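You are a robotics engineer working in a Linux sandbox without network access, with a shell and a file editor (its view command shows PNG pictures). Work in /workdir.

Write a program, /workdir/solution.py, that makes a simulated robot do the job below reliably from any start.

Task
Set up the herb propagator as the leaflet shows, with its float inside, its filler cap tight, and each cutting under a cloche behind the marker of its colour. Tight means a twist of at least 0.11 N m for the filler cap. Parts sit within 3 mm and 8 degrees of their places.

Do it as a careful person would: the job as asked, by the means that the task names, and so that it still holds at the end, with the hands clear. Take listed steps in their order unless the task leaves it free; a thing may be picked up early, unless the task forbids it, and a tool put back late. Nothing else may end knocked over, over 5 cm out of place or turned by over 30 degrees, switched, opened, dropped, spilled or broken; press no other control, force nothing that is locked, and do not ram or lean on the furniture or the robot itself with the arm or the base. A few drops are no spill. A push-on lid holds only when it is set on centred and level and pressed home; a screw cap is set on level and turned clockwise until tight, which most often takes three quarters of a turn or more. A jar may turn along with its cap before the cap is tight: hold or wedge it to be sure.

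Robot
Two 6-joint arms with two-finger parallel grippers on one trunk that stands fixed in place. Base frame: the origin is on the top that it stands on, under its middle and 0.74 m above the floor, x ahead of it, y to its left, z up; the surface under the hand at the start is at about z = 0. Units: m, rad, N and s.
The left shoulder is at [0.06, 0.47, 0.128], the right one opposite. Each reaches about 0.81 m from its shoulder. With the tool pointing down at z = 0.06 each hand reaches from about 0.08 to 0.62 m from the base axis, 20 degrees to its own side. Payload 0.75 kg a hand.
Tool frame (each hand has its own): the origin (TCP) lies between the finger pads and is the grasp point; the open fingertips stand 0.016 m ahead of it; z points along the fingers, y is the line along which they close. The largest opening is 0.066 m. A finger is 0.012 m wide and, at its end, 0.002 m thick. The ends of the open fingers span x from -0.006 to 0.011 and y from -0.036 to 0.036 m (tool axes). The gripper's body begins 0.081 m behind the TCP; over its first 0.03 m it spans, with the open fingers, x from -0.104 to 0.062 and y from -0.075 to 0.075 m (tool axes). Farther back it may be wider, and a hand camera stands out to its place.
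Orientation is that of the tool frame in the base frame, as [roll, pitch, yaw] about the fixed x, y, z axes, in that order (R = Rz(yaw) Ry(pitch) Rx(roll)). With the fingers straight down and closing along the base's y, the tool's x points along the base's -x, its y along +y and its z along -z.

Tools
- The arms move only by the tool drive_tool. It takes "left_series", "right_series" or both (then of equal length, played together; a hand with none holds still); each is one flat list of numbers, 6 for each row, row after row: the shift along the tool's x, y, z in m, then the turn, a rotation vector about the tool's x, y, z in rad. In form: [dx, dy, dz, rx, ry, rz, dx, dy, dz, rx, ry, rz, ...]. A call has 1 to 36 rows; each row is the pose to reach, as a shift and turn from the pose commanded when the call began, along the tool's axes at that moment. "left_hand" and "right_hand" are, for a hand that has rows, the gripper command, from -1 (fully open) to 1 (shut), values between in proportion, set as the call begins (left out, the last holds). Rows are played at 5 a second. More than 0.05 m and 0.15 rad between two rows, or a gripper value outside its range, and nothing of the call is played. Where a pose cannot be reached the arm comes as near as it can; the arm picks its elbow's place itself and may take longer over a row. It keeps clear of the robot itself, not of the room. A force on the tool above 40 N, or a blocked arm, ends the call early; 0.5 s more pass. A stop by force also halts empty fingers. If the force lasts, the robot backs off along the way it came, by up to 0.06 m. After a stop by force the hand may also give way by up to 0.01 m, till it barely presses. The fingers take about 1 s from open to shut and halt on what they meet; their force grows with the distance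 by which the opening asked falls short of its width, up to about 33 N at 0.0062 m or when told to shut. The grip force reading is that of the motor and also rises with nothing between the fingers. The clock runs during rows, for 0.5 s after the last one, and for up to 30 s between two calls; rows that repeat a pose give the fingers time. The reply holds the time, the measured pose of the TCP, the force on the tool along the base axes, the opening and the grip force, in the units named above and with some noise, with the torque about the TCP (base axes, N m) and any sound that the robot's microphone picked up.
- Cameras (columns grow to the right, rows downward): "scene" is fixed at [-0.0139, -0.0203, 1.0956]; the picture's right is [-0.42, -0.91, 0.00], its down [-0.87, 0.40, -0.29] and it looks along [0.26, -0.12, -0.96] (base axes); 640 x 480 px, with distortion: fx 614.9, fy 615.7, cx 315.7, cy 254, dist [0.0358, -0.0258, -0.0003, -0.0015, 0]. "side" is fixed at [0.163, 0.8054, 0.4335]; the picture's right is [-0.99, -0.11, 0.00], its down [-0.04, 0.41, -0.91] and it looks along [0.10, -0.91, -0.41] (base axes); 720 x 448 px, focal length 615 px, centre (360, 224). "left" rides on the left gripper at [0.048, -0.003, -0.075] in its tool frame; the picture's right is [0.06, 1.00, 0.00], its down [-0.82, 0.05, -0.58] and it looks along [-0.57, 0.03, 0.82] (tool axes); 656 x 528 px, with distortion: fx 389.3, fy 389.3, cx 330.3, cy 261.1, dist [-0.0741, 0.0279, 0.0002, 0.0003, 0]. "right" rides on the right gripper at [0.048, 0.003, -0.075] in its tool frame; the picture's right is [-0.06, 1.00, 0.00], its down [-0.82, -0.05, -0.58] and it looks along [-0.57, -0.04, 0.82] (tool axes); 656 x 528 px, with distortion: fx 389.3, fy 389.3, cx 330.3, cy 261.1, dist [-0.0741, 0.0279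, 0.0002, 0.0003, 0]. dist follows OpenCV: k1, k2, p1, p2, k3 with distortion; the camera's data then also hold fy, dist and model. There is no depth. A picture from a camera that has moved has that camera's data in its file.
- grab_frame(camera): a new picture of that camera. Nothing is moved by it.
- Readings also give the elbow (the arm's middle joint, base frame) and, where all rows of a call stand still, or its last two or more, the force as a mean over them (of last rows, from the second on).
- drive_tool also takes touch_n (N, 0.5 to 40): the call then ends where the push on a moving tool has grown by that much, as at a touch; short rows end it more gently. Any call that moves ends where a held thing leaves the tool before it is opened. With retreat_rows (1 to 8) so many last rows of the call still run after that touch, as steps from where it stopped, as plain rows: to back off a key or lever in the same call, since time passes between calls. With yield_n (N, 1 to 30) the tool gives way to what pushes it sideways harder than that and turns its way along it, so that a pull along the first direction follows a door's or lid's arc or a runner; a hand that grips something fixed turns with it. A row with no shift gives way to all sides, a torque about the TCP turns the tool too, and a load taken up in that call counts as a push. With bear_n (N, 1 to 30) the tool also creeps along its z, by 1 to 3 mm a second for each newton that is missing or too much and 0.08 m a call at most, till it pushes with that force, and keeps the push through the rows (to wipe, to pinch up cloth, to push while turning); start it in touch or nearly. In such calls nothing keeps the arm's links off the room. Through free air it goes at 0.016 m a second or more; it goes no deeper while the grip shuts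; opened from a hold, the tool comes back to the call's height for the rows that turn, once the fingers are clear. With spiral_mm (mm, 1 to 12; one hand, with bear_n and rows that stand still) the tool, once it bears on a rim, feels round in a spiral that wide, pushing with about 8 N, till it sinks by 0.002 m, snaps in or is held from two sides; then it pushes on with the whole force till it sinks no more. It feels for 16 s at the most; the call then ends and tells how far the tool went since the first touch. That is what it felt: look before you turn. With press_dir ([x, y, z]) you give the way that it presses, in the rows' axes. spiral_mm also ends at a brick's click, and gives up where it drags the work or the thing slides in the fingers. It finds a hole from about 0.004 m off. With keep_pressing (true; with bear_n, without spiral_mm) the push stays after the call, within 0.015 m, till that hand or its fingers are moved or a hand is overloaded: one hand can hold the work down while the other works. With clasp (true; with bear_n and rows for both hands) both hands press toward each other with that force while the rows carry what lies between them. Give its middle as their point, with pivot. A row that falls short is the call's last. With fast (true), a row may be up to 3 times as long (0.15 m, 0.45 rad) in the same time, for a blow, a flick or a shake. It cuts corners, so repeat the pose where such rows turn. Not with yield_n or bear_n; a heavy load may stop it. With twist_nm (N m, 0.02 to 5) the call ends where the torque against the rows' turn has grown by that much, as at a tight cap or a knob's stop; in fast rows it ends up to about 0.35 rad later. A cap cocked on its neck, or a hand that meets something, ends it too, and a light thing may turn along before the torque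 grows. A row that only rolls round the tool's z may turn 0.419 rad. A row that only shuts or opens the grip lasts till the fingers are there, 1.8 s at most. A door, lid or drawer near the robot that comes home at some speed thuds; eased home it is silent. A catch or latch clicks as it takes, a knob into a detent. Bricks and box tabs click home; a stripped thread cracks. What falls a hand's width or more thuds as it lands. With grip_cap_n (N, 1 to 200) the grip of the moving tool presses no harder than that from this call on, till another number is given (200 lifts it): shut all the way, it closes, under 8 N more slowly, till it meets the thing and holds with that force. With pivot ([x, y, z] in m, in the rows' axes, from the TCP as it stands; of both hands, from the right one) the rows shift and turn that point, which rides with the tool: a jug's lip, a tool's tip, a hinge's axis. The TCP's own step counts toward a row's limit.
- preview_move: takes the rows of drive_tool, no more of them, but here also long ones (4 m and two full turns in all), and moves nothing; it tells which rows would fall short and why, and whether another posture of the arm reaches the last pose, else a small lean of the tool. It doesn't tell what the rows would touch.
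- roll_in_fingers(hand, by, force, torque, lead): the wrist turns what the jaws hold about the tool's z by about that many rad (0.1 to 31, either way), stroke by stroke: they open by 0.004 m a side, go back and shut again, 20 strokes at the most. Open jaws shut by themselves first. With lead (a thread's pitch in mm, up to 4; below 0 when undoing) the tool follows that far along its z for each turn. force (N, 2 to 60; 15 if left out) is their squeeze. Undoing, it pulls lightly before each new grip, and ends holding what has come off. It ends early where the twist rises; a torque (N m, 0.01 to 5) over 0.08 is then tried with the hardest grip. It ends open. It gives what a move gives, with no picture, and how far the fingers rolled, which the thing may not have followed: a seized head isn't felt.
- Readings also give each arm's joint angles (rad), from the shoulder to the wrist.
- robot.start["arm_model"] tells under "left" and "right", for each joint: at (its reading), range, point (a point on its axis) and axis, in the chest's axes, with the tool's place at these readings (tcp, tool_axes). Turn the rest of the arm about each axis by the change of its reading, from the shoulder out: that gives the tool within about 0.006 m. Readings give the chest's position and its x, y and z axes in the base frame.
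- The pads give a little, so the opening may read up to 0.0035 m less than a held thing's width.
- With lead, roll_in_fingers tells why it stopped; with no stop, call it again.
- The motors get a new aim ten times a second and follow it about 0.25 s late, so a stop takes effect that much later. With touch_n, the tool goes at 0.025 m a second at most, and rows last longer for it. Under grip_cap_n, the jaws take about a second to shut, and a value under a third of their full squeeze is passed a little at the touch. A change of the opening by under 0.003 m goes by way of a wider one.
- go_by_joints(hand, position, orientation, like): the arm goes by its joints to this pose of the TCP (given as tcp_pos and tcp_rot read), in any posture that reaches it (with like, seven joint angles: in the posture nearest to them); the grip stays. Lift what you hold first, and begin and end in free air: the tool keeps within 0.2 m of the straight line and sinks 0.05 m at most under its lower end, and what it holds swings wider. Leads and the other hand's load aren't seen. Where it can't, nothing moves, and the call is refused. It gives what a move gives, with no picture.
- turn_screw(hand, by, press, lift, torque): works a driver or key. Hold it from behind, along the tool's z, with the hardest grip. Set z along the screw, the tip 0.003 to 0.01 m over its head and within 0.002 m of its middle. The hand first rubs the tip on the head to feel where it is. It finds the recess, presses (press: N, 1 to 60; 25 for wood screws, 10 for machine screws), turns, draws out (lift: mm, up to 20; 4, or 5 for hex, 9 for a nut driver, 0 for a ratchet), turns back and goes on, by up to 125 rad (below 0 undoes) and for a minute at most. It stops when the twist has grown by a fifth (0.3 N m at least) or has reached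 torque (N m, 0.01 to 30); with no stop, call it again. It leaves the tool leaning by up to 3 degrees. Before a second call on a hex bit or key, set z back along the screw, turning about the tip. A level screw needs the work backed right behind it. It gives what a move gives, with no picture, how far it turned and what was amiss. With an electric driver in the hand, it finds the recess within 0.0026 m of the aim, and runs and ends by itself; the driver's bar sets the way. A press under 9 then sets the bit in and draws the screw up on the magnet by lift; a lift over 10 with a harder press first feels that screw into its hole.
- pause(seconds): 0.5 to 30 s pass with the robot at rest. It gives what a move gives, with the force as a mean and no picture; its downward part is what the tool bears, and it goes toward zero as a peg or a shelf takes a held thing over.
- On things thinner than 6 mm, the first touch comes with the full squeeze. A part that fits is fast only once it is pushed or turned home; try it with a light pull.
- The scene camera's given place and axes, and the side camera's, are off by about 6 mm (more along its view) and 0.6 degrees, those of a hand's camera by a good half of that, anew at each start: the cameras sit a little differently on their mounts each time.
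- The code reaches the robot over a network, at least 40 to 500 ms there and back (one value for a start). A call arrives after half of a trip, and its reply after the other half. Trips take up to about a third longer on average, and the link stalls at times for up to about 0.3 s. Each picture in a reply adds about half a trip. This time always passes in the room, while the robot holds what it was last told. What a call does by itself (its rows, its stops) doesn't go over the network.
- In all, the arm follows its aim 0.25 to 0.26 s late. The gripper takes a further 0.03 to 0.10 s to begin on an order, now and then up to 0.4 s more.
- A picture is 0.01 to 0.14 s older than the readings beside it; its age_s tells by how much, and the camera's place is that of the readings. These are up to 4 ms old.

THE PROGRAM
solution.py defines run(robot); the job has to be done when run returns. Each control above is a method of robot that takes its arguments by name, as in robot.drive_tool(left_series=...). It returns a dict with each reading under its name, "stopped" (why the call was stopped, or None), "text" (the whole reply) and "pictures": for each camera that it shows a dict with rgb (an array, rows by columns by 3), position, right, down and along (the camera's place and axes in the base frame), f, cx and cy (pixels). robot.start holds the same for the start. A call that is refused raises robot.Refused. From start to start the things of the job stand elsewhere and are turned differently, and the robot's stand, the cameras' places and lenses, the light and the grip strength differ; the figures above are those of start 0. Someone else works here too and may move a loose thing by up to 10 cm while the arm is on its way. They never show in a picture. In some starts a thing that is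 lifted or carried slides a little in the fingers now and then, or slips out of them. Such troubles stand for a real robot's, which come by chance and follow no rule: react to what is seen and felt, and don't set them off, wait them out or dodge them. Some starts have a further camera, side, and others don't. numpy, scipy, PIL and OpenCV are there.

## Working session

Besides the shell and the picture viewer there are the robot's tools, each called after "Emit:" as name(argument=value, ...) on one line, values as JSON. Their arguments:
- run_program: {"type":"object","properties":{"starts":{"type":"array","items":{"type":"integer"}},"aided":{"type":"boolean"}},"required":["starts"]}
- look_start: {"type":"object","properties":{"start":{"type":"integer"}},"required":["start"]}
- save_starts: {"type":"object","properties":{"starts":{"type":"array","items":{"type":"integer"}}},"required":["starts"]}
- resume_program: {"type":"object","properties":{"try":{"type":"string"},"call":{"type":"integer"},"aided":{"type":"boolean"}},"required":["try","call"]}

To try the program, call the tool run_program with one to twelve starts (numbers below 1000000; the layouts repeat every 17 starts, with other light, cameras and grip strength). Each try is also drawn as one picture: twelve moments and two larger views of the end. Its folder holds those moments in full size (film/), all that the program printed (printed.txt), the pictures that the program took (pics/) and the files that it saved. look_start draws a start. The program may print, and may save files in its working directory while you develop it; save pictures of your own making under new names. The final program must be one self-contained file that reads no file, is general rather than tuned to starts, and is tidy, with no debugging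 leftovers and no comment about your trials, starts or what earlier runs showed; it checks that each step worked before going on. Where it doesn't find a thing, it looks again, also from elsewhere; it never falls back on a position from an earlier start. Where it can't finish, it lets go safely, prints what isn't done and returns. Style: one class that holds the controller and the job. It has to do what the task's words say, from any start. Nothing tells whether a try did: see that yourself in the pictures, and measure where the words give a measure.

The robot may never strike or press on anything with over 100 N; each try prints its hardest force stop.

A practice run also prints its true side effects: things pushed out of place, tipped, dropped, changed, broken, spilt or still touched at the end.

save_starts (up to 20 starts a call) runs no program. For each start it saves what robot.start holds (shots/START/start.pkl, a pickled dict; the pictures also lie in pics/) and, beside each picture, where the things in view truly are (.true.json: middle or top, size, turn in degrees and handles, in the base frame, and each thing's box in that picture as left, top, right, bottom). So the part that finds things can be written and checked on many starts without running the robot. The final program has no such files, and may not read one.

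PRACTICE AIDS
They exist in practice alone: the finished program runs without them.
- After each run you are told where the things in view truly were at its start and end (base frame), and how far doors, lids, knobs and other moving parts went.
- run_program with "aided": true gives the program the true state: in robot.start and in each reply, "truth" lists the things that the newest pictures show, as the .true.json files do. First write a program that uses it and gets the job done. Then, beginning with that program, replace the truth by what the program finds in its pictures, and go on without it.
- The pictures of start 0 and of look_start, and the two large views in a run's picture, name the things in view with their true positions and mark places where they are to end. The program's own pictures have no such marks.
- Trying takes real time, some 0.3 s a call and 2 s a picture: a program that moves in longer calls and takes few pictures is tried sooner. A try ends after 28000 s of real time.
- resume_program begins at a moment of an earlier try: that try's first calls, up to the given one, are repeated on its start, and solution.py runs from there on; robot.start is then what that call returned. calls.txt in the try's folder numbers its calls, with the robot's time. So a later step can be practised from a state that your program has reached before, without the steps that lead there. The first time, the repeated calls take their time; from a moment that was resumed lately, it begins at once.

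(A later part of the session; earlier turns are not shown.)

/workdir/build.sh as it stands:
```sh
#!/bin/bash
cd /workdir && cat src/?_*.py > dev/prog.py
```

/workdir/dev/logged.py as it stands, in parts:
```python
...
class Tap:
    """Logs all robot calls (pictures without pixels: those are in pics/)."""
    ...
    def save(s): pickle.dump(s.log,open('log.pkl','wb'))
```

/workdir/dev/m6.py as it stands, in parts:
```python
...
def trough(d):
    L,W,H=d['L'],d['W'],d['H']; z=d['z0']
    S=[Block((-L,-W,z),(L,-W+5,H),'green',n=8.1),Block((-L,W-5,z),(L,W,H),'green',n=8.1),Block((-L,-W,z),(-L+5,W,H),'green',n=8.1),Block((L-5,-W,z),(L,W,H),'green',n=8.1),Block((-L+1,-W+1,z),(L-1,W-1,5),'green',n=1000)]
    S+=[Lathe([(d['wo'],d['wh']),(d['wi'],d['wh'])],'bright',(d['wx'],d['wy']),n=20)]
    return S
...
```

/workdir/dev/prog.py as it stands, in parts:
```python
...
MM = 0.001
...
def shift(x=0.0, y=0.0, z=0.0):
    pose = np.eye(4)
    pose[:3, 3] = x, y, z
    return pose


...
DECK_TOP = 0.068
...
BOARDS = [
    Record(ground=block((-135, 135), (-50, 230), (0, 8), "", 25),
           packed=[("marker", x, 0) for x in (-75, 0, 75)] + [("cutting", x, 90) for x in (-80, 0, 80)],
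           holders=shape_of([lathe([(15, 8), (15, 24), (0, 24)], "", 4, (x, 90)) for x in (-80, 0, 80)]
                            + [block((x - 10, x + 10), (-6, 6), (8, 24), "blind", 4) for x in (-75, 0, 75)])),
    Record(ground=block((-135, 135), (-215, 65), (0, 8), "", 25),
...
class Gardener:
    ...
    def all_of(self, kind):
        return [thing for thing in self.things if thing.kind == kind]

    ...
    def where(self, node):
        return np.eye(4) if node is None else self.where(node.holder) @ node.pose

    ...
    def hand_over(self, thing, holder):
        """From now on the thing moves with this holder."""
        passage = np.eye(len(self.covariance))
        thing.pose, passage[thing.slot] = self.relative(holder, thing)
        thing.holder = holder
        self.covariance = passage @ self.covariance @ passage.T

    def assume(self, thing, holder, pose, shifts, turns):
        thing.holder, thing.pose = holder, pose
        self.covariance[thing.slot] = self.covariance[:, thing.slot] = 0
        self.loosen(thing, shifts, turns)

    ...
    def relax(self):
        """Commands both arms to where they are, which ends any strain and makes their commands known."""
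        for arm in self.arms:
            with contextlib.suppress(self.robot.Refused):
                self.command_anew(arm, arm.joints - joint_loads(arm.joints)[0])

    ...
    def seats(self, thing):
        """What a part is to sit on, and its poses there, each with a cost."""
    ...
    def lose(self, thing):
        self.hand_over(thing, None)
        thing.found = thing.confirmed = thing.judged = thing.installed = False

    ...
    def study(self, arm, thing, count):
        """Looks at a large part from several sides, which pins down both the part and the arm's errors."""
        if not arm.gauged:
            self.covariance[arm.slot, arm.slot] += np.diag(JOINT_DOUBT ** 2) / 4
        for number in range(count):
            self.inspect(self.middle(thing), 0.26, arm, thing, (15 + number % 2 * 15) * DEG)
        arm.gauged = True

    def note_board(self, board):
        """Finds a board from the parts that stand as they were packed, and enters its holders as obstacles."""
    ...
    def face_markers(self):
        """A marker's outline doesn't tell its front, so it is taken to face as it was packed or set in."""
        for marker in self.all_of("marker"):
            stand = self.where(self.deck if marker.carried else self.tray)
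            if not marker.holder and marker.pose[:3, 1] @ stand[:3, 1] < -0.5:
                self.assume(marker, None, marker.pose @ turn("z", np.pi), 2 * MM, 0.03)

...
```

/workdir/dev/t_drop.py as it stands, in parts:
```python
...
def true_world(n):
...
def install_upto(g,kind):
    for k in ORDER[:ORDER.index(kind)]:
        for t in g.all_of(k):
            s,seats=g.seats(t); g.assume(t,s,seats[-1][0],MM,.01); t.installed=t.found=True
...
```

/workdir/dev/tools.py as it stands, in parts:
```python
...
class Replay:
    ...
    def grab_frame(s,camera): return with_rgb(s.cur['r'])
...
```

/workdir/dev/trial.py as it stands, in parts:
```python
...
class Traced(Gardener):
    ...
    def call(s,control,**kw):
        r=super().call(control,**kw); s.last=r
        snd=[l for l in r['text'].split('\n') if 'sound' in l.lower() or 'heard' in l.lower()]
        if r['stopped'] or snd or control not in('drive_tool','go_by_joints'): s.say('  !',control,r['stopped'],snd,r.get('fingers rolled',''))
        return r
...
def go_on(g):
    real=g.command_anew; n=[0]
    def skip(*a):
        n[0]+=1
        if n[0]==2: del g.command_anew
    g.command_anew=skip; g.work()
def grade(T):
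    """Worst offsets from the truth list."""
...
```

```bash
cd /workdir && ./build.sh && python dev/lint.py; cat dev/logged.py; cat > dev/sol_room.py <<'EOF'
import sys; sys.path.insert(0,'/workdir/dev')
from trial import *
import t_drop
def run(robot):
    robot=Tap(robot); Traced.out=open('trace.txt','w'); os.system('cp /workdir/dev/prog.py prog_used.py'); Traced.until=time.time()+900
    w=t_drop.true_world(1017)
    g=Traced(Record(start=pickle.load(open('/workdir/shots/1017/start.pkl','rb')))); g.robot=robot
    for t,u in zip(g.things,w.things):
        if u.found: g.assume(t,None,w.where(u),2*MM,.01); t.found=t.confirmed=True
    g.assume(g.tray,None,[g.note_board(b) for b in BOARDS][0],2*MM,[.003,.003,.015]); g.face_markers()
    g.trough.installed=g.prepared=g.cap_tight=True; g.trough.well_votes=99
    t_drop.install_upto(g,'marker')
    red,blue,yel=g.all_of('marker'); s,seats=g.seats(yel); g.assume(yel,s,seats[0][0],MM,.01); yel.installed=True
    g.hand_over(g.deck,None); g.assume(g.trough,g.deck,shift(z=-DECK_TOP),.5*MM,.003)
    blue.carried=True; g.lose(blue)
    try:
        g.call('pause',seconds=.5); g.relax(); g.study(g.arms[1],g.deck,4); go_on(g)
        print('GRADE',grade(robot.grab_frame(camera='scene')['truth']))
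    finally: robot.save()
EOF
cd dev; timeout 400 python t_1017.py | tail -4; cat ../tmp/slot2.txt
```

```text
unused function run
unused function __init__
import sys,pickle,time,copy,os
sys.path.insert(0,'/workdir/dev')
import numpy as np
class Tap:
    """Logs all robot calls (pictures without pixels: those are in pics/)."""
    def __init__(s,robot):
        s._r=robot; s.start=robot.start; s.Refused=robot.Refused; s.log=[]; s.truth={}; s.n=0
        s._rec('start',{},robot.start)
    def _rec(s,name,kw,r):
        q=dict(r); q['pictures']={c:{k:v for k,v in p.items() if k!='rgb'} for c,p in (r.get('pictures') or {}).items()}
        s.log.append(dict(name=name,kw=kw,r=q))
        if 't' in r: s.t=r['t']
    def __getattr__(s,name):
        f=getattr(s._r,name)
        def g(**kw):
            r=f(**kw); s.n+=1; s._rec(name,kw,r); return r
        return g
    def save(s): pickle.dump(s.log,open('log.pkl','wb'))
places [(('left', 0, -30, 1), 2.3), (('left', 0, -20, 1), 2.1), (('left', 0, -10, 1), 2.1), (('left', 0, 0, 0), 2.9), (('left', 0, 0, 1), 2.1), (('left', 0, 10, 0), 2.8), (('left', 0, 10, 1), 2.1), (('left', 0, 20, 0), 2.5), (('left', 0, 20, 1), 3.0), (('left', 0, 30, 0), 2.5), (('left', 1, -30, 0), 2.6), (('left', 1, -20, 0), 1.7), (('left', 1, -20, 1), 0.9), (('left', 1, -10, 0), 1.1), (('left', 1, -10, 1), 0.4), (('left', 1, 0, 0), 0.6), (('left', 1, 0, 1), 0.5), (('left', 1, 10, 0), 0.5), (('left', 1, 10, 1), 1.1), (('left', 1, 20, 0), 0.7), (('left', 1, 20, 1), 1.9), (('left', 1, 30, 0), 1.0), (('left', 1, 30, 1), 2.8), (('left', 1, 40, 0), 1.5), (('left', 1, 50, 0), 1.8), (('left', 2, -30, 0), 3.3), (('left', 2, -20, 0), 2.3), (('left', 2, -20, 1), 1.6), (('left', 2, -10, 0), 1.7), (('left', 2, -10, 1), 1.0), (('left', 2, 0, 0), 1.0), (('left', 2, 0, 1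), 1.0), (('left', 2, 10, 0), 1.0), (('left', 2, 10, 1), 1.5), (('left', 2, 20, 0), 1.3), (('left', 2, 20, 1), 2.3), (('left', 2, 30, 0), 1.7), (('left', 2, 30, 1), 3.1), (('left', 2, 40, 0), 2.1), (('left', 2, 50, 0), 2.4), (('left', 3, -30, 0), 2.4), (('left', 3, -20, 0), 1.6), (('left', 3, -20, 1), 1.5), (('left', 3, -10, 0), 1.1), (('left', 3, -10, 1), 1.0), (('left', 3, 0, 0), 0.9), (('left', 3, 0, 1), 1.2), (('left', 3, 10, 0), 1.1), (('left', 3, 10, 1), 2.1), (('left', 3, 20, 0), 1.4), (('left', 3, 20, 1), 3.0), (('left', 3, 30, 0), 1.7), (('left', 3, 30, 1), 4.0), (('left', 3, 40, 0), 2.0), (('left', 3, 50, 0), 2.3), (('right', 0, -30, 0), 2.3), (('right', 0, -20, 0), 2.1), (('right', 0, -10, 0), 2.1), (('right', 0, 0, 0), 3.1), (('right', 0, 10, 1), 2.8), (('right', 0, 20, 1), 2.6), (('right', 0, 30, 1), 2.6), (('right', 1, -30, 0), 2.6), (('right', 1, -20, 0), 1.7), (('right', 1, -10, 0), 1.2), (('right', 1, 0, 0), 1.6), (('right', 1, 0, 1), 1.4), (('right', 1, 10, 1), 1.3), (('right', 1, 20, 1), 1.9), (('right', 1, 30, 1), 2.8), (('right', 2, -30, 0), 3.3), (('right', 2, -20, 0), 2.3), (('right', 2, -10, 0), 1.9), (('right', 2, 10, 1), 1.7), (('right', 2, 20, 1), 2.3), (('right', 2, 30, 1), 3.1), (('right', 3, -30, 0), 2.4), (('right', 3, -20, 0), 1.6), (('right', 3, -10, 0), 1.5), (('right', 3, 0, 1), 2.1), (('right', 3, 10, 1), 2.3), (('right', 3, 20, 1), 3.0), (('right', 3, 30, 1), 4.0)]
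red picks [(('left', 0, -50, 0), 9.0), (('right', 0, -60, 1), 8.3), (('right', 0, -50, 1), 7.8), (('right', 0, -40, 1), 4.4), (('right', 0, -30, 1), 2.5), (('right', 0, -20, 0), 3.1), (('right', 0, -20, 1), 2.2), (('right', 0, -10, 0), 2.6), (('right', 0, -10, 1), 2.1), (('right', 0, 0, 0), 2.3), (('right', 0, 0, 1), 2.2), (('right', 0, 10, 0), 2.2), (('right', 0, 10, 1), 2.3), (('right', 0, 20, 0), 2.1), (('right', 0, 20, 1), 2.5), (('right', 0, 30, 0), 2.5), (('right', 0, 30, 1), 2.8), (('right', 0, 40, 0), 2.6), (('right', 0, 50, 0), 2.7), (('right', 1, -60, 1), 6.6), (('right', 1, -50, 1), 6.4), (('right', 1, -40, 1), 3.0), (('right', 1, -30, 0), 1.7), (('right', 1, -30, 1), 1.0), (('right', 1, -20, 0), 1.2), (('right', 1, -20, 1), 0.8), (('right', 1, -10, 0), 0.9), (('right', 1, -10, 1), 0.7), (('right', 1, 0, 0), 1.0), (('right', 1, 0, 1), 0.5), (('right', 1, 10, 0), 1.1), (('right', 1, 10, 1), 0.6), (('right', 1, 20, 0), 1.4), (('right', 1, 20, 1), 0.9), (('right', 1, 30, 0), 1.5), (('right', 1, 30, 1), 1.2), (('right', 1, 40, 0), 1.6), (('right', 1, 40, 1), 1.3), (('right', 1, 50, 0), 1.5), (('right', 1, 50, 1), 1.4), (('right', 2, -60, 1), 6.9), (('right', 2, -50, 1), 6.7), (('right', 2, -40, 1), 3.2), (('right', 2, -30, 0), 2.5), (('right', 2, -30, 1), 1.3), (('right', 2, -20, 0), 1.9), (('right', 2, -20, 1), 1.1), (('right', 2, -10, 0), 1.6), (('right', 2, -10, 1), 0.9), (('right', 2, 0, 0), 1.4), (('right', 2, 0, 1), 0.8), (('right', 2, 10, 0), 1.7), (('right', 2, 10, 1), 1.1), (('right', 2, 20, 0), 1.9), (('right', 2, 20, 1), 1.4), (('right', 2, 30, 0), 1.9), (('right', 2, 30, 1), 1.7), (('right', 2, 40, 0), 2.0), (('right', 2, 40, 1), 1.8), (('right', 2, 50, 0), 1.9), (('right', 2, 50, 1), 2.0), (('right', 2, 60, 0), 3.8), (('right', 2, 60, 1), 4.4), (('right',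 3, -60, 1), 6.9), (('right', 3, -50, 1), 6.8), (('right', 3, -40, 1), 3.4), (('right', 3, -30, 0), 2.1), (('right', 3, -30, 1), 1.5), (('right', 3, -20, 0), 1.4), (('right', 3, -20, 1), 1.4), (('right', 3, -10, 0), 1.0), (('right', 3, -10, 1), 1.4), (('right', 3, 0, 0), 1.1), (('right', 3, 0, 1), 1.4), (('right', 3, 10, 0), 1.5), (('right', 3, 10, 1), 1.6), (('right', 3, 20, 0), 1.7), (('right', 3, 20, 1), 1.9), (('right', 3, 30, 0), 1.8), (('right', 3, 30, 1), 2.0), (('right', 3, 40, 0), 1.7), (('right', 3, 40, 1), 1.9), (('right', 3, 50, 0), 1.7), (('right', 3, 50, 1), 2.1)]
blue marker right (1, 0, 1) 0.9517911765582772 True deck
red marker right (1, 0, 1) 0.6589715833912352 True deck
```

```bash
cd /workdir && cp dev/sol_room.py solution.py; cat tmp/slot2.txt
```

```text
(no output)
```

Emit:
resume_program(try="051_start1017", call=853, aided=true)

```text
start 1017: the program ran to its end; ended at 1292 s after 125 calls; force stops 0; side effects: none; picture: runs/053_start1017/film.png
truly, at the start (base frame, m): stoneware trough middle [0.181, 0.048, 0.031], turned 92.0 degrees; level float middle [0.22, 0.41, 0.048], turned -88.0 degrees; pot deck middle [0.397, 0.33, 0.034], turned -88.0 degrees; net pot middle [0.562, -0.326, 0.024], turned -71.0 degrees; basil cutting middle [0.326, -0.307, 0.047], turned -92.0 degrees; basil marker middle [0.24, -0.224, 0.034], turned -92.0 degrees; cloche middle [0.252, 0.338, 0.051], turned -88.0 degrees; net pot middle [0.115, -0.235, 0.024], turned 40.0 degrees; sage cutting middle [0.332, -0.148, 0.047], turned -92.0 degrees; sage marker middle [0.237, -0.299, 0.034], turned -92.0 degrees; cloche middle [0.214, 0.244, 0.051], turned -88.0 degrees; net pot middle [0.438, -0.256, 0.032], turned 163.0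 degrees; oregano cutting middle [0.329, -0.227, 0.047], turned -92.0 degrees; oregano marker middle [0.242, -0.149, 0.034], turned -92.0 degrees; cloche middle [0.302, 0.252, 0.051], turned -88.0 degrees; filler cap middle [0.298, 0.403, 0.016], turned -11.0 degrees
truly, at the end (base frame, m): stoneware trough middle [0.181, 0.047, 0.031], turned 91.0 degrees; level float middle [0.21, 0.086, 0.046], turned -141.0 degrees; pot deck middle [0.18, 0.046, 0.072], turned 91.0 degrees; net pot middle [0.159, 0.121, 0.056], turned -28.0 degrees; basil cutting middle [0.164, -0.03, 0.091], turned -41.0 degrees; basil marker middle [0.22, -0.027, 0.094], turned 91.0 degrees; cloche middle [0.162, 0.046, 0.111], turned -132.0 degrees; net pot middle [0.162, 0.045, 0.056], turned 93.0 degrees; sage cutting middle [0.161, 0.046, 0.091], turned -74.0 degrees; sage marker middle [0.22, 0.048, 0.094], turned -88.0 degrees; cloche middle [0.159, 0.12, 0.111], turned -104.0 degrees; net pot middle [0.164, -0.029, 0.056], turned 179.0 degrees; oregano cutting middle [0.158, 0.121, 0.091], turned -9.0 degrees; oregano marker middle [0.219, 0.123, 0.094], turned 91.0 degrees; cloche middle [0.163, -0.03, 0.111], turned -117.0 degrees; filler cap middle [0.215, 0.01, 0.085], turned 42.0 degrees
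The propagator is set up.
GRADE all within 2 mm
```

```bash
cd /workdir && cp dev/prog.py solution.py; cat tmp/slot2.txt; pgrep -f t_slot2 | wc -l; grep -E "PLAN|TROUBLE|VERIFY" runs/053_start1017/trace.txt | cut -c1-160
```

```text
planted 0 off 0 49 not shown 1 jump>8 4 err mean 2.86 >5: 8 tilt mean 2.3 >8: 4
planted 0 off 1 49 not shown 1 jump>8 2 err mean 3.16 >5: 9 tilt mean 3.5 >8: 6
planted 1 off 0 49 not shown 1 jump>8 3 err mean 2.94 >5: 8 tilt mean 2.4 >8: 4
planted 1 off 1 49 not shown 1 jump>8 2 err mean 3.09 >5: 9 tilt mean 2.7 >8: 5
0
  19 1121.5  PLAN red marker right (1, 0, 1) 0.7 seat [238 -223 34]
  60 1188.8  VERIFY red marker True [-74.4 -40.9 0.3] rot [-5.1 -0.2 -0.3]
  62 1190.8  PLAN blue marker right (0, -30, 0) 4.8 seat [273 -226 24]
 108 1247.3  VERIFY blue marker True [0.5 -39.5 0.4] rot [0.5 -0.1 0.0]
 124 1292.2  TROUBLE The propagator is set up.
```

```bash
cd /workdir/dev && OMP_NUM_THREADS=1 OPENBLAS_NUM_THREADS=1 timeout 420 python t_mc.py cap,float,pot,cutting,cloche,marker 17 5 > ../tmp/mc.txt 2>&1; wc -l ../tmp/mc.txt; grep -E '\*|!!|Error' ../tmp/mc.txt | cut -c1-220
```

```text
102 ../tmp/mc.txt
(8, 'cap', 5) rest1 [0.26 0.25] axis113 16s picks *cloche:l0/0=1.5>table *cloche:l0/0=1.5>table l0/50=1.2
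(11, 'cap', 5) rest1 [0.36 0.23] axis-4 16s picks8 !!
(3, 'cutting', 5) rest1 [ 0.41 -0.15] axis88 3s picks0 !!
(12, 'marker', 5) rest1 [0.09 0.06] axis-82 1s picks0 !!
```

```bash
cd /workdir && cmp dev/prog.py solution.py && cp dev/prog.py tmp/prog_054.py && cp -r src tmp/src_bak_054 && awk 'length>120' solution.py | wc -l; python -m pyflakes solution.py 2>&1 | head; grep -n -B3 "handling$" solution.py
```

```text
0
python3.13: No module named pyflakes
1557-        return max(0.03, thing.halts[0] + 5 * MM if thing.holder else 0)
1558-
1559-
1560:    # ------------------------------------------------------------ handling
```

```bash
cd /workdir && cat build.sh; tail -c 120 src/g_plan.py | cat -A | tail -4; head -3 src/h_job.py | cat -A; python - <<'EOF'
s=open('/workdir/src/g_plan.py').read()
if s.endswith('\n\n'): open('/workdir/src/g_plan.py','w').write(s[:-1])
EOF
./build.sh; grep -n -B3 "handling$" dev/prog.py; python - <<'EOF'
import re
s=open('/workdir/dev/prog.py').read()
print([s[m.end():m.end()+50] for m in re.finditer(r'\n\n\n(?= )',s)], re.findall(r' +\n',s), re.findall(r'\n{4,}',s))
print(re.findall(r'(?i).*\b(?:trial run|start \d|debug|truth|pickle|open\()\b.*',s))
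EOF
cp dev/prog.py solution.py; cp dev/prog.py tmp/prog_054.py
```

```text
#!/bin/bash
cd /workdir && cat src/?_*.py > dev/prog.py
    @staticmethod$
    def lift_of(thing):$
        return max(0.03, thing.halts[0] + 5 * MM if thing.holder else 0)$
$
$
    # ------------------------------------------------------------ handling$
$
1556-    def lift_of(thing):
1557-        return max(0.03, thing.halts[0] + 5 * MM if thing.holder else 0)
1558-
1559:    # ------------------------------------------------------------ handling
[] [] []
[]
```

Emit:
run_program(starts=[1025,1027,1028,1029,1030,1032,1033,1034,1035,1036,1037,1038], aided=false)

```text
start 1025: the program ran to its end; ended at 1328 s after 1082 calls; force stops 0; side effects: none; picture: runs/054_start1025/film.png
truly, at the start (base frame, m): stoneware trough middle [0.199, 0.042, 0.031], turned 47.0 degrees; level float middle [0.229, 0.407, 0.048], turned -89.0 degrees; pot deck middle [0.406, 0.326, 0.034], turned -89.0 degrees; net pot middle [0.534, -0.386, 0.021], turned -135.0 degrees; basil cutting middle [0.335, -0.32, 0.047], turned -90.0 degrees; basil marker middle [0.245, -0.24, 0.034], turned -90.0 degrees; cloche middle [0.276, 0.332, 0.051], turned -108.0 degrees; net pot middle [0.114, -0.189, 0.024], turned 43.0 degrees; sage cutting middle [0.335, -0.16, 0.047], turned -90.0 degrees; sage marker middle [0.245, -0.315, 0.034], turned -90.0 degrees; cloche middle [0.222, 0.242, 0.051], turned -89.0 degrees; net pot middle [0.527, -0.282, 0.021], turned 50.0 degrees; oregano cutting middle [0.266, -0.256, 0.026], turned -43.0 degrees; oregano marker middle [0.245, -0.165, 0.034], turned -90.0 degrees; cloche middle [0.31, 0.249, 0.051], turned -89.0 degrees; filler cap middle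 [0.289, 0.409, 0.016], turned -89.0 degrees
truly, at the end (base frame, m): stoneware trough middle [0.199, 0.041, 0.031], turned 47.0 degrees; level float middle [0.248, 0.048, 0.046], turned -130.0 degrees; pot deck middle [0.2, 0.04, 0.072], turned 47.0 degrees; net pot middle [0.237, 0.108, 0.056], turned -147.0 degrees; basil cutting middle [0.135, -0.001, 0.091], turned -34.0 degrees; basil marker middle [0.178, -0.041, 0.094], turned 47.0 degrees; cloche middle [0.187, 0.054, 0.111], turned -159.0 degrees; net pot middle [0.134, -0.001, 0.056], turned 108.0 degrees; sage cutting middle [0.185, 0.055, 0.091], turned -73.0 degrees; sage marker middle [0.23, 0.012, 0.094], turned 47.0 degrees; cloche middle [0.237, 0.108, 0.111], turned -104.0 degrees; net pot middle [0.185, 0.054, 0.056], turned 112.0 degrees; oregano cutting middle [0.238, 0.108, 0.091], turned -122.0 degrees; oregano marker middle [0.28, 0.067, 0.094], turned 46.0 degrees; cloche middle [0.135, -0.002, 0.111], turned -125.0 degrees; filler cap middle [0.199, -0.01, 0.085], turned -66.0 degrees
Setback: the right arm's move was cut short (stopped in row 8 (right hand): the held thing left the tool).
The propagator is set up.

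start 1027: the program ran to its end; ended at 1561 s after 1006 calls; force stops 0; side effects: none; picture: runs/054_start1027/film.png
truly, at the start (base frame, m): stoneware trough middle [0.23, -0.011, 0.031], turned 80.0 degrees; level float middle [0.231, 0.358, 0.048], turned -91.0 degrees; pot deck middle [0.444, 0.363, 0.027], turned -1.0 degrees; net pot middle [0.44, -0.483, 0.021], turned -179.0 degrees; basil cutting middle [0.335, -0.37, 0.047], turned -90.0 degrees; basil marker middle [0.245, -0.29, 0.034], turned -90.0 degrees; cloche middle [0.261, 0.285, 0.051], turned -91.0 degrees; net pot middle [0.495, -0.303, 0.024], turned -16.0 degrees; sage cutting middle [0.335, -0.21, 0.047], turned -90.0 degrees; sage marker middle [0.245, -0.365, 0.034], turned -90.0 degrees; cloche middle [0.22, 0.193, 0.051], turned -91.0 degrees; net pot middle [0.403, -0.103, 0.024], turned 105.0 degrees; oregano cutting middle [0.335, -0.29, 0.047], turned -90.0 degrees; oregano marker middle [0.245, -0.215, 0.034], turned -90.0 degrees; cloche middle [0.308, 0.197, 0.051], turned -91.0 degrees; filler cap middle [0.291, 0.358, 0.016], turned -91.0 degrees
truly, at the end (base frame, m): stoneware trough middle [0.231, -0.01, 0.031], turned 80.0 degrees; level float middle [0.267, 0.021, 0.046], turned -107.0 degrees; pot deck middle [0.231, -0.009, 0.072], turned 80.0 degrees; net pot middle [0.226, 0.068, 0.056], turned -129.0 degrees; basil cutting middle [0.199, -0.08, 0.091], turned -29.0 degrees; basil marker middle [0.258, -0.09, 0.094], turned 80.0 degrees; cloche middle [0.212, -0.005, 0.111], turned -110.0 degrees; net pot middle [0.212, -0.006, 0.056], turned 125.0 degrees; sage cutting middle [0.213, -0.007, 0.091], turned -50.0 degrees;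 sage marker middle [0.269, -0.016, 0.094], turned 80.0 degrees; cloche middle [0.198, -0.079, 0.111], turned -115.0 degrees; net pot middle [0.199, -0.08, 0.056], turned 96.0 degrees; oregano cutting middle [0.226, 0.068, 0.091], turned -44.0 degrees; oregano marker middle [0.284, 0.057, 0.094], turned 80.0 degrees; cloche middle [0.224, 0.068, 0.111], turned -99.0 degrees; filler cap middle [0.258, -0.052, 0.085], turned -19.0 degrees
Setback: the left arm's move was cut short (stopped in row 1 (left hand): the held thing left the tool).
Setback: the right arm's move was cut short (stopped in row 9 (right hand): the held thing left the tool).
The propagator is set up.

start 1028: the program ran to its end; ended at 1284 s after 871 calls; force stops 0; side effects: none; picture: runs/054_start1028/film.png
truly, at the start (base frame, m): stoneware trough middle [0.286, 0.008, 0.031], turned -92.0 degrees; level float middle [0.185, 0.365, 0.048], turned -90.0 degrees; pot deck middle [0.36, 0.28, 0.034], turned -90.0 degrees; net pot middle [0.276, -0.508, 0.024], turned -53.0 degrees; basil cutting middle [0.367, -0.304, 0.026], turned -116.0 degrees; basil marker middle [0.195, -0.29, 0.034], turned -90.0 degrees; cloche middle [0.215, 0.292, 0.051], turned -90.0 degrees; net pot middle [0.177, -0.035, 0.024], turned 7.0 degrees; sage cutting middle [0.285, -0.21, 0.047], turned -90.0 degrees; sage marker middle [0.195, -0.365, 0.034], turned -90.0 degrees; cloche middle [0.175, 0.2, 0.051], turned -90.0 degrees; net pot middle [0.512, -0.294, 0.024], turned -68.0 degrees; oregano cutting middle [0.285, -0.289, 0.047], turned -89.0 degrees; oregano marker middle [0.195, -0.215, 0.034], turned -90.0 degrees; cloche middle [0.263, 0.205, 0.051], turned -90.0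 degrees; filler cap middle [0.245, 0.365, 0.016], turned -90.0 degrees
truly, at the end (base frame, m): stoneware trough middle [0.286, 0.008, 0.031], turned -92.0 degrees; level float middle [0.256, -0.028, 0.046], turned -118.0 degrees; pot deck middle [0.286, 0.007, 0.072], turned -92.0 degrees; net pot middle [0.306, 0.006, 0.056], turned -102.0 degrees; basil cutting middle [0.307, 0.082, 0.091], turned 37.0 degrees; basil marker middle [0.249, 0.083, 0.094], turned -91.0 degrees; cloche middle [0.303, -0.069, 0.111], turned -84.0 degrees; net pot middle [0.307, 0.082, 0.056], turned 176.0 degrees; sage cutting middle [0.306, 0.006, 0.091], turned -74.0 degrees; sage marker middle [0.246, 0.008, 0.094], turned -92.0 degrees; cloche middle [0.307, 0.082, 0.111], turned -87.0 degrees; net pot middle [0.304, -0.068, 0.056], turned 65.0 degrees; oregano cutting middle [0.303, -0.068, 0.091], turned -69.0 degrees; oregano marker middle [0.244, -0.066, 0.094], turned -91.0 degrees; cloche middle [0.306, 0.007, 0.111], turned -102.0 degrees; filler cap middle [0.254, 0.046, 0.085], turned -5.0 degrees
The propagator is set up.

start 1029: the program ran to its end; ended at 1485 s after 970 calls; force stops 0; side effects: none; picture: runs/054_start1029/film.png
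truly, at the start (base frame, m): stoneware trough middle [0.237, -0.038, 0.031], turned -14.0 degrees; level float middle [0.226, 0.325, 0.048], turned -90.0 degrees; pot deck middle [0.401, 0.24, 0.034], turned -90.0 degrees; net pot middle [0.589, -0.307, 0.024], turned 0.0 degrees; basil cutting middle [0.308, -0.378, 0.047], turned -122.0 degrees; basil marker middle [0.229, -0.282, 0.034], turned -97.0 degrees; cloche middle [0.256, 0.252, 0.051], turned -90.0 degrees; net pot middle [0.186, -0.252, 0.032], turned -95.0 degrees; sage cutting middle [0.328, -0.214, 0.047], turned -97.0 degrees; sage marker middle [0.22, -0.357, 0.034], turned -97.0 degrees; cloche middle [0.216, 0.16, 0.051], turned -90.0 degrees; net pot middle [0.508, -0.352, 0.024], turned -146.0 degrees; oregano cutting middle [0.318, -0.293, 0.047], turned -97.0 degrees; oregano marker middle [0.238, -0.208, 0.034], turned -97.0 degrees; cloche middle [0.304, 0.165, 0.051], turned -90.0 degrees; filler cap middle [0.297, 0.326, 0.016], turned -144.0 degrees
truly, at the end (base frame, m): stoneware trough middle [0.237, -0.037, 0.031], turned -14.0 degrees; level float middle [0.266, -0.075, 0.046], turned -151.0 degrees; pot deck middle [0.238, -0.036, 0.072], turned -14.0 degrees; net pot middle [0.315, -0.037, 0.056], turned 103.0 degrees; basil cutting middle [0.169, 0.001, 0.091], turned -6.0 degrees; basil marker middle [0.155, -0.056, 0.094], turned -14.0 degrees; cloche middle [0.169, 0.001, 0.111], turned -120.0 degrees; net pot middle [0.243, -0.018, 0.056], turned -72.0 degrees; sage cutting middle [0.244, -0.019, 0.091], turned -80.0 degrees; sage marker middle [0.228, -0.075, 0.094], turned -14.0 degrees; cloche middle [0.315, -0.037, 0.111], turned -97.0 degrees; net pot middle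 [0.169, 0.001, 0.056], turned -82.0 degrees; oregano cutting middle [0.315, -0.036, 0.091], turned -101.0 degrees; oregano marker middle [0.301, -0.095, 0.094], turned -14.0 degrees; cloche middle [0.243, -0.017, 0.111], turned -103.0 degrees; filler cap middle [0.193, -0.06, 0.085], turned -111.0 degrees
Setback: the trough's well doesn't show.
Setback: the float doesn't go into its place.
Setback: the red cutting doesn't go into its place.
The propagator is set up.

start 1030: the program ran to its end; ended at 1219 s after 989 calls; force stops 0; side effects: none; picture: runs/054_start1030/film.png
truly, at the start (base frame, m): stoneware trough middle [0.276, 0.022, 0.031], turned 177.0 degrees; level float middle [0.163, 0.347, 0.048], turned -84.0 degrees; pot deck middle [0.346, 0.28, 0.034], turned -84.0 degrees; net pot middle [0.2, -0.096, 0.024], turned 99.0 degrees; basil cutting middle [0.285, -0.37, 0.047], turned -90.0 degrees; basil marker middle [0.195, -0.29, 0.034], turned -90.0 degrees; cloche middle [0.2, 0.277, 0.051], turned -84.0 degrees; net pot middle [0.366, -0.101, 0.024], turned -42.0 degrees; sage cutting middle [0.285, -0.21, 0.047], turned -90.0 degrees; sage marker middle [0.195, -0.365, 0.034], turned -90.0 degrees; cloche middle [0.17, 0.182, 0.051], turned -84.0 degrees; net pot middle [0.088, -0.308, 0.021], turned -105.0 degrees; oregano cutting middle [0.285, -0.29, 0.047], turned -90.0 degrees; oregano marker middle [0.195, -0.215, 0.034], turned -90.0 degrees; cloche middle [0.257, 0.195, 0.051], turned -84.0 degrees; filler cap middle [0.223, 0.353, 0.016], turned -84.0 degrees
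truly, at the end (base frame, m): stoneware trough middle [0.276, 0.021, 0.031], turned 177.0 degrees; level float middle [0.241, 0.053, 0.046], turned -102.0 degrees; pot deck middle [0.276, 0.021, 0.072], turned 177.0 degrees; net pot middle [0.35, -0.003, 0.056], turned 124.0 degrees; basil cutting middle [0.35, -0.002, 0.091], turned 8.0 degrees; basil marker middle [0.353, 0.055, 0.094], turned 177.0 degrees; cloche middle [0.199, 0.006, 0.111], turned -107.0 degrees; net pot middle [0.275, 0.002, 0.056], turned -88.0 degrees; sage cutting middle [0.275, 0.002, 0.091], turned -117.0 degrees; sage marker middle [0.279, 0.059, 0.094], turned 177.0 degrees; cloche middle [0.275, 0.002, 0.111], turned -77.0 degrees; net pot middle [0.2, 0.006, 0.056], turned 50.0 degrees; oregano cutting middle [0.199, 0.006, 0.091], turned -76.0 degrees; oregano marker middle [0.204, 0.066, 0.094], turned 177.0 degrees; cloche middle [0.35, -0.004, 0.111], turned -95.0 degrees; filler cap middle [0.316, 0.053, 0.085], turned -150.0 degrees
Setback: the red cutting doesn't go into its place.
Setback: the red cutting doesn't sit right.
The propagator is set up.

start 1032: the program ran to its end; ended at 1105 s after 861 calls; force stops 0; side effects: none; picture: runs/054_start1032/film.png
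truly, at the start (base frame, m): stoneware trough middle [0.257, -0.004, 0.031], turned -91.0 degrees; level float middle [0.235, 0.365, 0.048], turned -90.0 degrees; pot deck middle [0.41, 0.28, 0.034], turned -90.0 degrees; net pot middle [0.139, -0.239, 0.021], turned -49.0 degrees; basil cutting middle [0.335, -0.37, 0.047], turned -91.0 degrees; basil marker middle [0.245, -0.29, 0.034], turned -90.0 degrees; cloche middle [0.265, 0.292, 0.051], turned -90.0 degrees; net pot middle [0.093, -0.327, 0.024], turned -14.0 degrees; sage cutting middle [0.335, -0.21, 0.047], turned -90.0 degrees; sage marker middle [0.245, -0.365, 0.034], turned -90.0 degrees; cloche middle [0.225, 0.2, 0.051], turned -90.0 degrees; net pot middle [0.436, 0.068, 0.024], turned 20.0 degrees; oregano cutting middle [0.369, -0.348, 0.026], turned 35.0 degrees; oregano marker middle [0.245, -0.215, 0.034], turned -90.0 degrees; cloche middle [0.313, 0.205, 0.051], turned -90.0 degrees; filler cap middle [0.295, 0.365, 0.016], turned -90.0 degrees
truly, at the end (base frame, m): stoneware trough middle [0.257, -0.004, 0.031], turned -91.0 degrees; level float middle [0.227, -0.042, 0.046], turned -148.0 degrees; pot deck middle [0.257, -0.003, 0.072], turned -91.0 degrees; net pot middle [0.277, -0.08, 0.056], turned -66.0 degrees; basil cutting middle [0.276, 0.071, 0.091], turned 153.0 degrees; basil marker middle [0.218, 0.072, 0.094], turned -90.0 degrees; cloche middle [0.277, 0.072, 0.111], turned -114.0 degrees; net pot middle [0.277, -0.004, 0.056], turned -132.0 degrees; sage cutting middle [0.276, -0.004, 0.091], turned -71.0 degrees; sage marker middle [0.217, -0.002, 0.094], turned -91.0 degrees; cloche middle [0.277, -0.079, 0.111], turned -138.0 degrees; net pot middle [0.276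, 0.071, 0.056], turned 76.0 degrees; oregano cutting middle [0.276, -0.08, 0.091], turned -126.0 degrees; oregano marker middle [0.218, -0.078, 0.094], turned -91.0 degrees; cloche middle [0.277, -0.004, 0.111], turned -106.0 degrees; filler cap middle [0.224, 0.035, 0.085], turned -15.0 degrees
The propagator is set up.

start 1033: the program ran to its end; ended at 1173 s after 936 calls; force stops 0; side effects: none; picture: runs/054_start1033/film.png
truly, at the start (base frame, m): stoneware trough middle [0.217, 0.078, 0.031], turned 167.0 degrees; level float middle [0.235, 0.415, 0.048], turned -90.0 degrees; pot deck middle [0.41, 0.33, 0.034], turned -90.0 degrees; net pot middle [0.395, -0.415, 0.024], turned 101.0 degrees; basil cutting middle [0.335, -0.32, 0.047], turned -90.0 degrees; basil marker middle [0.245, -0.24, 0.034], turned -90.0 degrees; cloche middle [0.265, 0.342, 0.051], turned -90.0 degrees; net pot middle [0.441, -0.044, 0.021], turned -141.0 degrees; sage cutting middle [0.335, -0.16, 0.047], turned -90.0 degrees; sage marker middle [0.245, -0.315, 0.034], turned -90.0 degrees; cloche middle [0.225, 0.25, 0.051], turned -90.0 degrees; net pot middle [0.486, -0.418, 0.021], turned 15.0 degrees; oregano cutting middle [0.335, -0.239, 0.047], turned -90.0 degrees; oregano marker middle [0.245, -0.165, 0.034], turned -90.0 degrees; cloche middle [0.313, 0.255, 0.051], turned -90.0 degrees; filler cap middle [0.295, 0.415, 0.016], turned -90.0 degrees
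truly, at the end (base frame, m): stoneware trough middle [0.217, 0.078, 0.031], turned 166.0 degrees; level float middle [0.187, 0.116, 0.046], turned -142.0 degrees; pot deck middle [0.218, 0.078, 0.072], turned 166.0 degrees; net pot middle [0.286, 0.041, 0.056], turned 164.0 degrees; basil cutting middle [0.286, 0.041, 0.091], turned -70.0 degrees; basil marker middle [0.3, 0.101, 0.094], turned 167.0 degrees; cloche middle [0.142, 0.077, 0.111], turned -125.0 degrees; net pot middle [0.141, 0.078, 0.056], turned 164.0 degrees; sage cutting middle [0.213, 0.06, 0.091], turned 22.0 degrees; sage marker middle [0.227, 0.118, 0.094], turned 167.0 degrees; cloche middle [0.213, 0.059, 0.111], turned -103.0 degrees; net pot middle [0.213, 0.06, 0.056], turned 104.0 degrees; oregano cutting middle [0.14, 0.078, 0.091], turned -51.0 degrees; oregano marker middle [0.154, 0.135, 0.094], turned 166.0 degrees; cloche middle [0.285, 0.042, 0.111], turned -112.0 degrees; filler cap middle [0.262, 0.103, 0.085], turned 0.0 degrees
Setback: the yellow cutting doesn't go into its place.
The propagator is set up.

start 1034: the program ran to its end; ended at 1808 s after 1023 calls; force stops 0; side effects: none; picture: runs/054_start1034/film.png
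truly, at the start (base frame, m): stoneware trough middle [0.181, 0.048, 0.031], turned 92.0 degrees; level float middle [0.22, 0.41, 0.048], turned -88.0 degrees; pot deck middle [0.397, 0.33, 0.034], turned -88.0 degrees; net pot middle [0.562, -0.326, 0.024], turned -71.0 degrees; basil cutting middle [0.326, -0.307, 0.047], turned -92.0 degrees; basil marker middle [0.24, -0.224, 0.034], turned -92.0 degrees; cloche middle [0.252, 0.338, 0.051], turned -88.0 degrees; net pot middle [0.115, -0.235, 0.024], turned 40.0 degrees; sage cutting middle [0.332, -0.148, 0.047], turned -92.0 degrees; sage marker middle [0.237, -0.299, 0.034], turned -92.0 degrees; cloche middle [0.214, 0.244, 0.051], turned -88.0 degrees; net pot middle [0.438, -0.256, 0.032], turned 163.0 degrees; oregano cutting middle [0.329, -0.227, 0.047], turned -92.0 degrees; oregano marker middle [0.242, -0.149, 0.034], turned -92.0 degrees; cloche middle [0.302, 0.252, 0.051], turned -88.0 degrees; filler cap middle [0.298, 0.403, 0.016], turned -11.0 degrees
truly, at the end (base frame, m): stoneware trough middle [0.181, 0.046, 0.031], turned 91.0 degrees; level float middle [0.211, 0.085, 0.046], turned -135.0 degrees; pot deck middle [0.181, 0.046, 0.072], turned 92.0 degrees; net pot middle [0.161, 0.121, 0.056], turned -37.0 degrees; basil cutting middle [0.165, -0.029, 0.091], turned -61.0 degrees; basil marker middle [0.24, -0.224, 0.034], turned -92.0 degrees; cloche middle [0.162, 0.046, 0.111], turned -136.0 degrees; net pot middle [0.165, -0.029, 0.056], turned -8.0 degrees; sage cutting middle [0.163, 0.046, 0.091], turned -67.0 degrees; sage marker middle [0.318, -0.143, 0.034], turned 68.0 degrees; cloche middle [0.164, -0.029, 0.111], turned -115.0 degrees; net pot middle [0.162,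 0.046, 0.056], turned -87.0 degrees; oregano cutting middle [0.161, 0.121, 0.091], turned 137.0 degrees; oregano marker middle [0.219, 0.122, 0.094], turned 92.0 degrees; cloche middle [0.159, 0.12, 0.111], turned -119.0 degrees; filler cap middle [0.216, 0.01, 0.085], turned 50.0 degrees
Setback: the right arm's move was cut short (stopped in row 15 (right hand): the held thing left the tool).
Setback: the blue marker isn't where it was.
Setback: no hand can bring the blue marker to its place.
Setback: the blue marker isn't where it was.
Setback: the blue marker isn't where it was.
Not done: put the red marker in, put the blue marker in, check it all over.

start 1035: the program ran to its end; ended at 1463 s after 1066 calls; force stops 0; side effects: none; picture: runs/054_start1035/film.png
truly, at the start (base frame, m): stoneware trough middle [0.26, -0.007, 0.031], turned 117.0 degrees; level float middle [0.227, 0.368, 0.048], turned -91.0 degrees; pot deck middle [0.401, 0.281, 0.034], turned -91.0 degrees; net pot middle [0.117, -0.297, 0.024], turned 83.0 degrees; basil cutting middle [0.341, -0.463, 0.018], turned 135.0 degrees; basil marker middle [0.245, -0.29, 0.034], turned -90.0 degrees; cloche middle [0.256, 0.295, 0.051], turned -91.0 degrees; net pot middle [0.14, -0.189, 0.021], turned 100.0 degrees; sage cutting middle [0.335, -0.21, 0.047], turned -90.0 degrees; sage marker middle [0.245, -0.365, 0.034], turned -90.0 degrees; cloche middle [0.215, 0.203, 0.051], turned -91.0 degrees; net pot middle [0.506, -0.312, 0.024], turned -52.0 degrees; oregano cutting middle [0.335, -0.29, 0.047], turned -90.0 degrees; oregano marker middle [0.245, -0.215, 0.034], turned -90.0 degrees; cloche middle [0.303, 0.207, 0.051], turned -91.0 degrees;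 filler cap middle [0.287, 0.367, 0.016], turned -91.0 degrees
truly, at the end (base frame, m): stoneware trough middle [0.26, -0.007, 0.031], turned 117.0 degrees; level float middle [0.269, 0.04, 0.046], turned -115.0 degrees; pot deck middle [0.26, -0.007, 0.072], turned 117.0 degrees; net pot middle [0.278, -0.082, 0.056], turned 82.0 degrees; basil cutting middle [0.277, -0.082, 0.091], turned -72.0 degrees; basil marker middle [0.329, -0.057, 0.094], turned 117.0 degrees; cloche middle [0.279, -0.083, 0.111], turned -95.0 degrees; net pot middle [0.209, 0.052, 0.056], turned -55.0 degrees; sage cutting middle [0.244, -0.017, 0.091], turned -70.0 degrees; sage marker middle [0.296, 0.011, 0.094], turned 117.0 degrees; cloche middle [0.243, -0.016, 0.111], turned -102.0 degrees; net pot middle [0.244, -0.016, 0.056], turned -51.0 degrees; oregano cutting middle [0.21, 0.051, 0.091], turned -179.0 degrees; oregano marker middle [0.262, 0.077, 0.094], turned 118.0 degrees; cloche middle [0.209, 0.051, 0.111], turned -117.0 degrees; filler cap middle [0.308, -0.025, 0.085], turned -9.0 degrees
Setback: the right arm's move was cut short (stopped in row 10 (right hand): the held thing left the tool).
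Setback: the yellow marker doesn't go into its place.
Setback: the yellow marker has swung in the fingers.
Setback: the yellow marker doesn't go into its place.
Setback: the tray isn't where it was.
Setback: no hand can bring the yellow marker to its place.
Setback: no hand can bring the yellow marker to its place.
Setback: no hand can bring the yellow marker to its place.
Setback: no hand can bring the yellow marker to its place.
The propagator is set up.

start 1036: the program ran to its end; ended at 1220 s after 886 calls; force stops 0; side effects: none; picture: runs/054_start1036/film.png
truly, at the start (base frame, m): stoneware trough middle [0.265, 0.021, 0.031], turned -165.0 degrees; level float middle [0.231, 0.411, 0.048], turned -91.0 degrees; pot deck middle [0.404, 0.322, 0.034], turned -91.0 degrees; net pot middle [0.448, -0.156, 0.032], turned 97.0 degrees; basil cutting middle [0.335, -0.32, 0.047], turned -90.0 degrees; basil marker middle [0.245, -0.24, 0.034], turned -90.0 degrees; cloche middle [0.259, 0.337, 0.051], turned -91.0 degrees; net pot middle [0.142, -0.287, 0.021], turned -94.0 degrees; sage cutting middle [0.335, -0.16, 0.047], turned -90.0 degrees; sage marker middle [0.245, -0.315, 0.034], turned -90.0 degrees; cloche middle [0.217, 0.246, 0.051], turned -91.0 degrees; net pot middle [0.534, -0.238, 0.021], turned 46.0 degrees; oregano cutting middle [0.335, -0.24, 0.047], turned -90.0 degrees; oregano marker middle [0.245, -0.165, 0.034], turned -90.0 degrees; cloche middle [0.306, 0.249, 0.051], turned -91.0 degrees; filler cap middle [0.291, 0.409, 0.016], turned -91.0 degrees
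truly, at the end (base frame, m): stoneware trough middle [0.265, 0.02, 0.031], turned -165.0 degrees; level float middle [0.221, 0.04, 0.046], turned -145.0 degrees; pot deck middle [0.265, 0.021, 0.072], turned -165.0 degrees; net pot middle [0.343, 0.021, 0.056], turned 157.0 degrees; basil cutting middle [0.342, 0.022, 0.091], turned -77.0 degrees; basil marker middle [0.328, 0.08, 0.094], turned -165.0 degrees; cloche middle [0.197, -0.017, 0.111], turned -134.0 degrees; net pot middle [0.271, 0.002, 0.056], turned 161.0 degrees; sage cutting middle [0.271, 0.002, 0.091], turned -88.0 degrees; sage marker middle [0.255, 0.06, 0.094], turned -165.0 degrees; cloche middle [0.343, 0.021, 0.111], turned -94.0 degrees; net pot middle [0.199, -0.018, 0.056], turned 45.0 degrees; oregano cutting middle [0.198, -0.017, 0.091], turned -47.0 degrees; oregano marker middle [0.183, 0.04, 0.094], turned -165.0 degrees; cloche middle [0.27, 0.002, 0.111], turned -114.0 degrees; filler cap middle [0.293, 0.063, 0.085], turned -9.0 degrees
The propagator is set up.

start 1037: the program ran to its end; ended at 1144 s after 907 calls; force stops 0; side effects: none; picture: runs/054_start1037/film.png
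truly, at the start (base frame, m): stoneware trough middle [0.263, -0.031, 0.031], turned 24.0 degrees; level float middle [0.231, 0.315, 0.048], turned -89.0 degrees; pot deck middle [0.408, 0.234, 0.034], turned -89.0 degrees; net pot middle [0.137, -0.251, 0.021], turned -92.0 degrees; basil cutting middle [0.335, -0.42, 0.047], turned -90.0 degrees; basil marker middle [0.245, -0.34, 0.034], turned -90.0 degrees; cloche middle [0.263, 0.243, 0.051], turned -89.0 degrees; net pot middle [0.463, -0.318, 0.032], turned 117.0 degrees; sage cutting middle [0.335, -0.26, 0.047], turned -90.0 degrees; sage marker middle [0.245, -0.415, 0.034], turned -90.0 degrees; cloche middle [0.225, 0.15, 0.051], turned -89.0 degrees; net pot middle [0.215, -0.514, 0.021], turned -4.0 degrees; oregano cutting middle [0.279, -0.3, 0.026], turned 57.0 degrees; oregano marker middle [0.245, -0.265, 0.034], turned -90.0 degrees; cloche middle [0.313, 0.157, 0.051], turned -89.0 degrees; filler cap middle [0.291, 0.317, 0.016], turned -89.0 degrees
truly, at the end (base frame, m): stoneware trough middle [0.264, -0.036, 0.031], turned 28.0 degrees; level float middle [0.311, -0.045, 0.046], turned -101.0 degrees; pot deck middle [0.264, -0.037, 0.072], turned 28.0 degrees; net pot middle [0.255, -0.019, 0.056], turned 76.0 degrees; basil cutting middle [0.189, -0.055, 0.091], turned -62.0 degrees; basil marker middle [0.218, -0.109, 0.094], turned 28.0 degrees; cloche middle [0.19, -0.056, 0.111], turned -115.0 degrees; net pot middle [0.189, -0.056, 0.056], turned -144.0 degrees; sage cutting middle [0.255, -0.02, 0.091], turned -58.0 degrees; sage marker middle [0.283, -0.072, 0.094], turned 28.0 degrees; cloche middle [0.255, -0.021, 0.111], turned -97.0 degrees; net pot middle [0.321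, 0.016, 0.056], turned 106.0 degrees; oregano cutting middle [0.321, 0.015, 0.091], turned -20.0 degrees; oregano marker middle [0.348, -0.035, 0.094], turned 29.0 degrees; cloche middle [0.322, 0.016, 0.111], turned -104.0 degrees; filler cap middle [0.247, -0.084, 0.085], turned -9.0 degrees
The propagator is set up.

start 1038: the program ran to its end; ended at 1033 s after 833 calls; force stops 0; side effects: none; picture: runs/054_start1038/film.png
truly, at the start (base frame, m): stoneware trough middle [0.205, -0.01, 0.031], turned 10.0 degrees; level float middle [0.162, 0.342, 0.048], turned -86.0 degrees; pot deck middle [0.342, 0.268, 0.034], turned -86.0 degrees; net pot middle [0.511, -0.354, 0.024], turned -77.0 degrees; basil cutting middle [0.263, -0.347, 0.047], turned -96.0 degrees; basil marker middle [0.182, -0.258, 0.034], turned -96.0 degrees; cloche middle [0.197, 0.271, 0.051], turned -86.0 degrees; net pot middle [0.224, -0.467, 0.024], turned -137.0 degrees; sage cutting middle [0.28, -0.188, 0.047], turned -96.0 degrees; sage marker middle [0.174, -0.333, 0.034], turned -96.0 degrees; cloche middle [0.163, 0.176, 0.051], turned -86.0 degrees; net pot middle [0.418, -0.479, 0.024], turned -137.0 degrees; oregano cutting middle [0.271, -0.267, 0.047], turned -96.0 degrees; oregano marker middle [0.19, -0.184, 0.034], turned -96.0 degrees; cloche middle [0.25, 0.187, 0.051], turned -86.0 degrees; filler cap middle [0.222, 0.346, 0.016], turned -86.0 degrees
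truly, at the end (base frame, m): stoneware trough middle [0.205, -0.012, 0.031], turned 11.0 degrees; level float middle [0.247, -0.036, 0.046], turned -85.0 degrees; pot deck middle [0.205, -0.013, 0.072], turned 11.0 degrees; net pot middle [0.201, 0.006, 0.056], turned 41.0 degrees; basil cutting middle [0.127, -0.007, 0.091], turned -77.0 degrees; basil marker middle [0.139, -0.064, 0.094], turned 11.0 degrees; cloche middle [0.128, -0.008, 0.111], turned -115.0 degrees; net pot middle [0.275, 0.021, 0.056], turned -81.0 degrees; sage cutting middle [0.201, 0.006, 0.091], turned -98.0 degrees; sage marker middle [0.212, -0.052, 0.094], turned 11.0 degrees; cloche middle [0.276, 0.02, 0.111], turned -89.0 degrees; net pot middle [0.127, -0.007, 0.056], turned -32.0 degrees; oregano cutting middle [0.276, 0.021, 0.091], turned -63.0 degrees; oregano marker middle [0.286, -0.038, 0.094], turned 11.0 degrees; cloche middle [0.203, 0.006, 0.111], turned -105.0 degrees; filler cap middle [0.174, -0.053, 0.085], turned -25.0 degrees
The propagator is set up.
```

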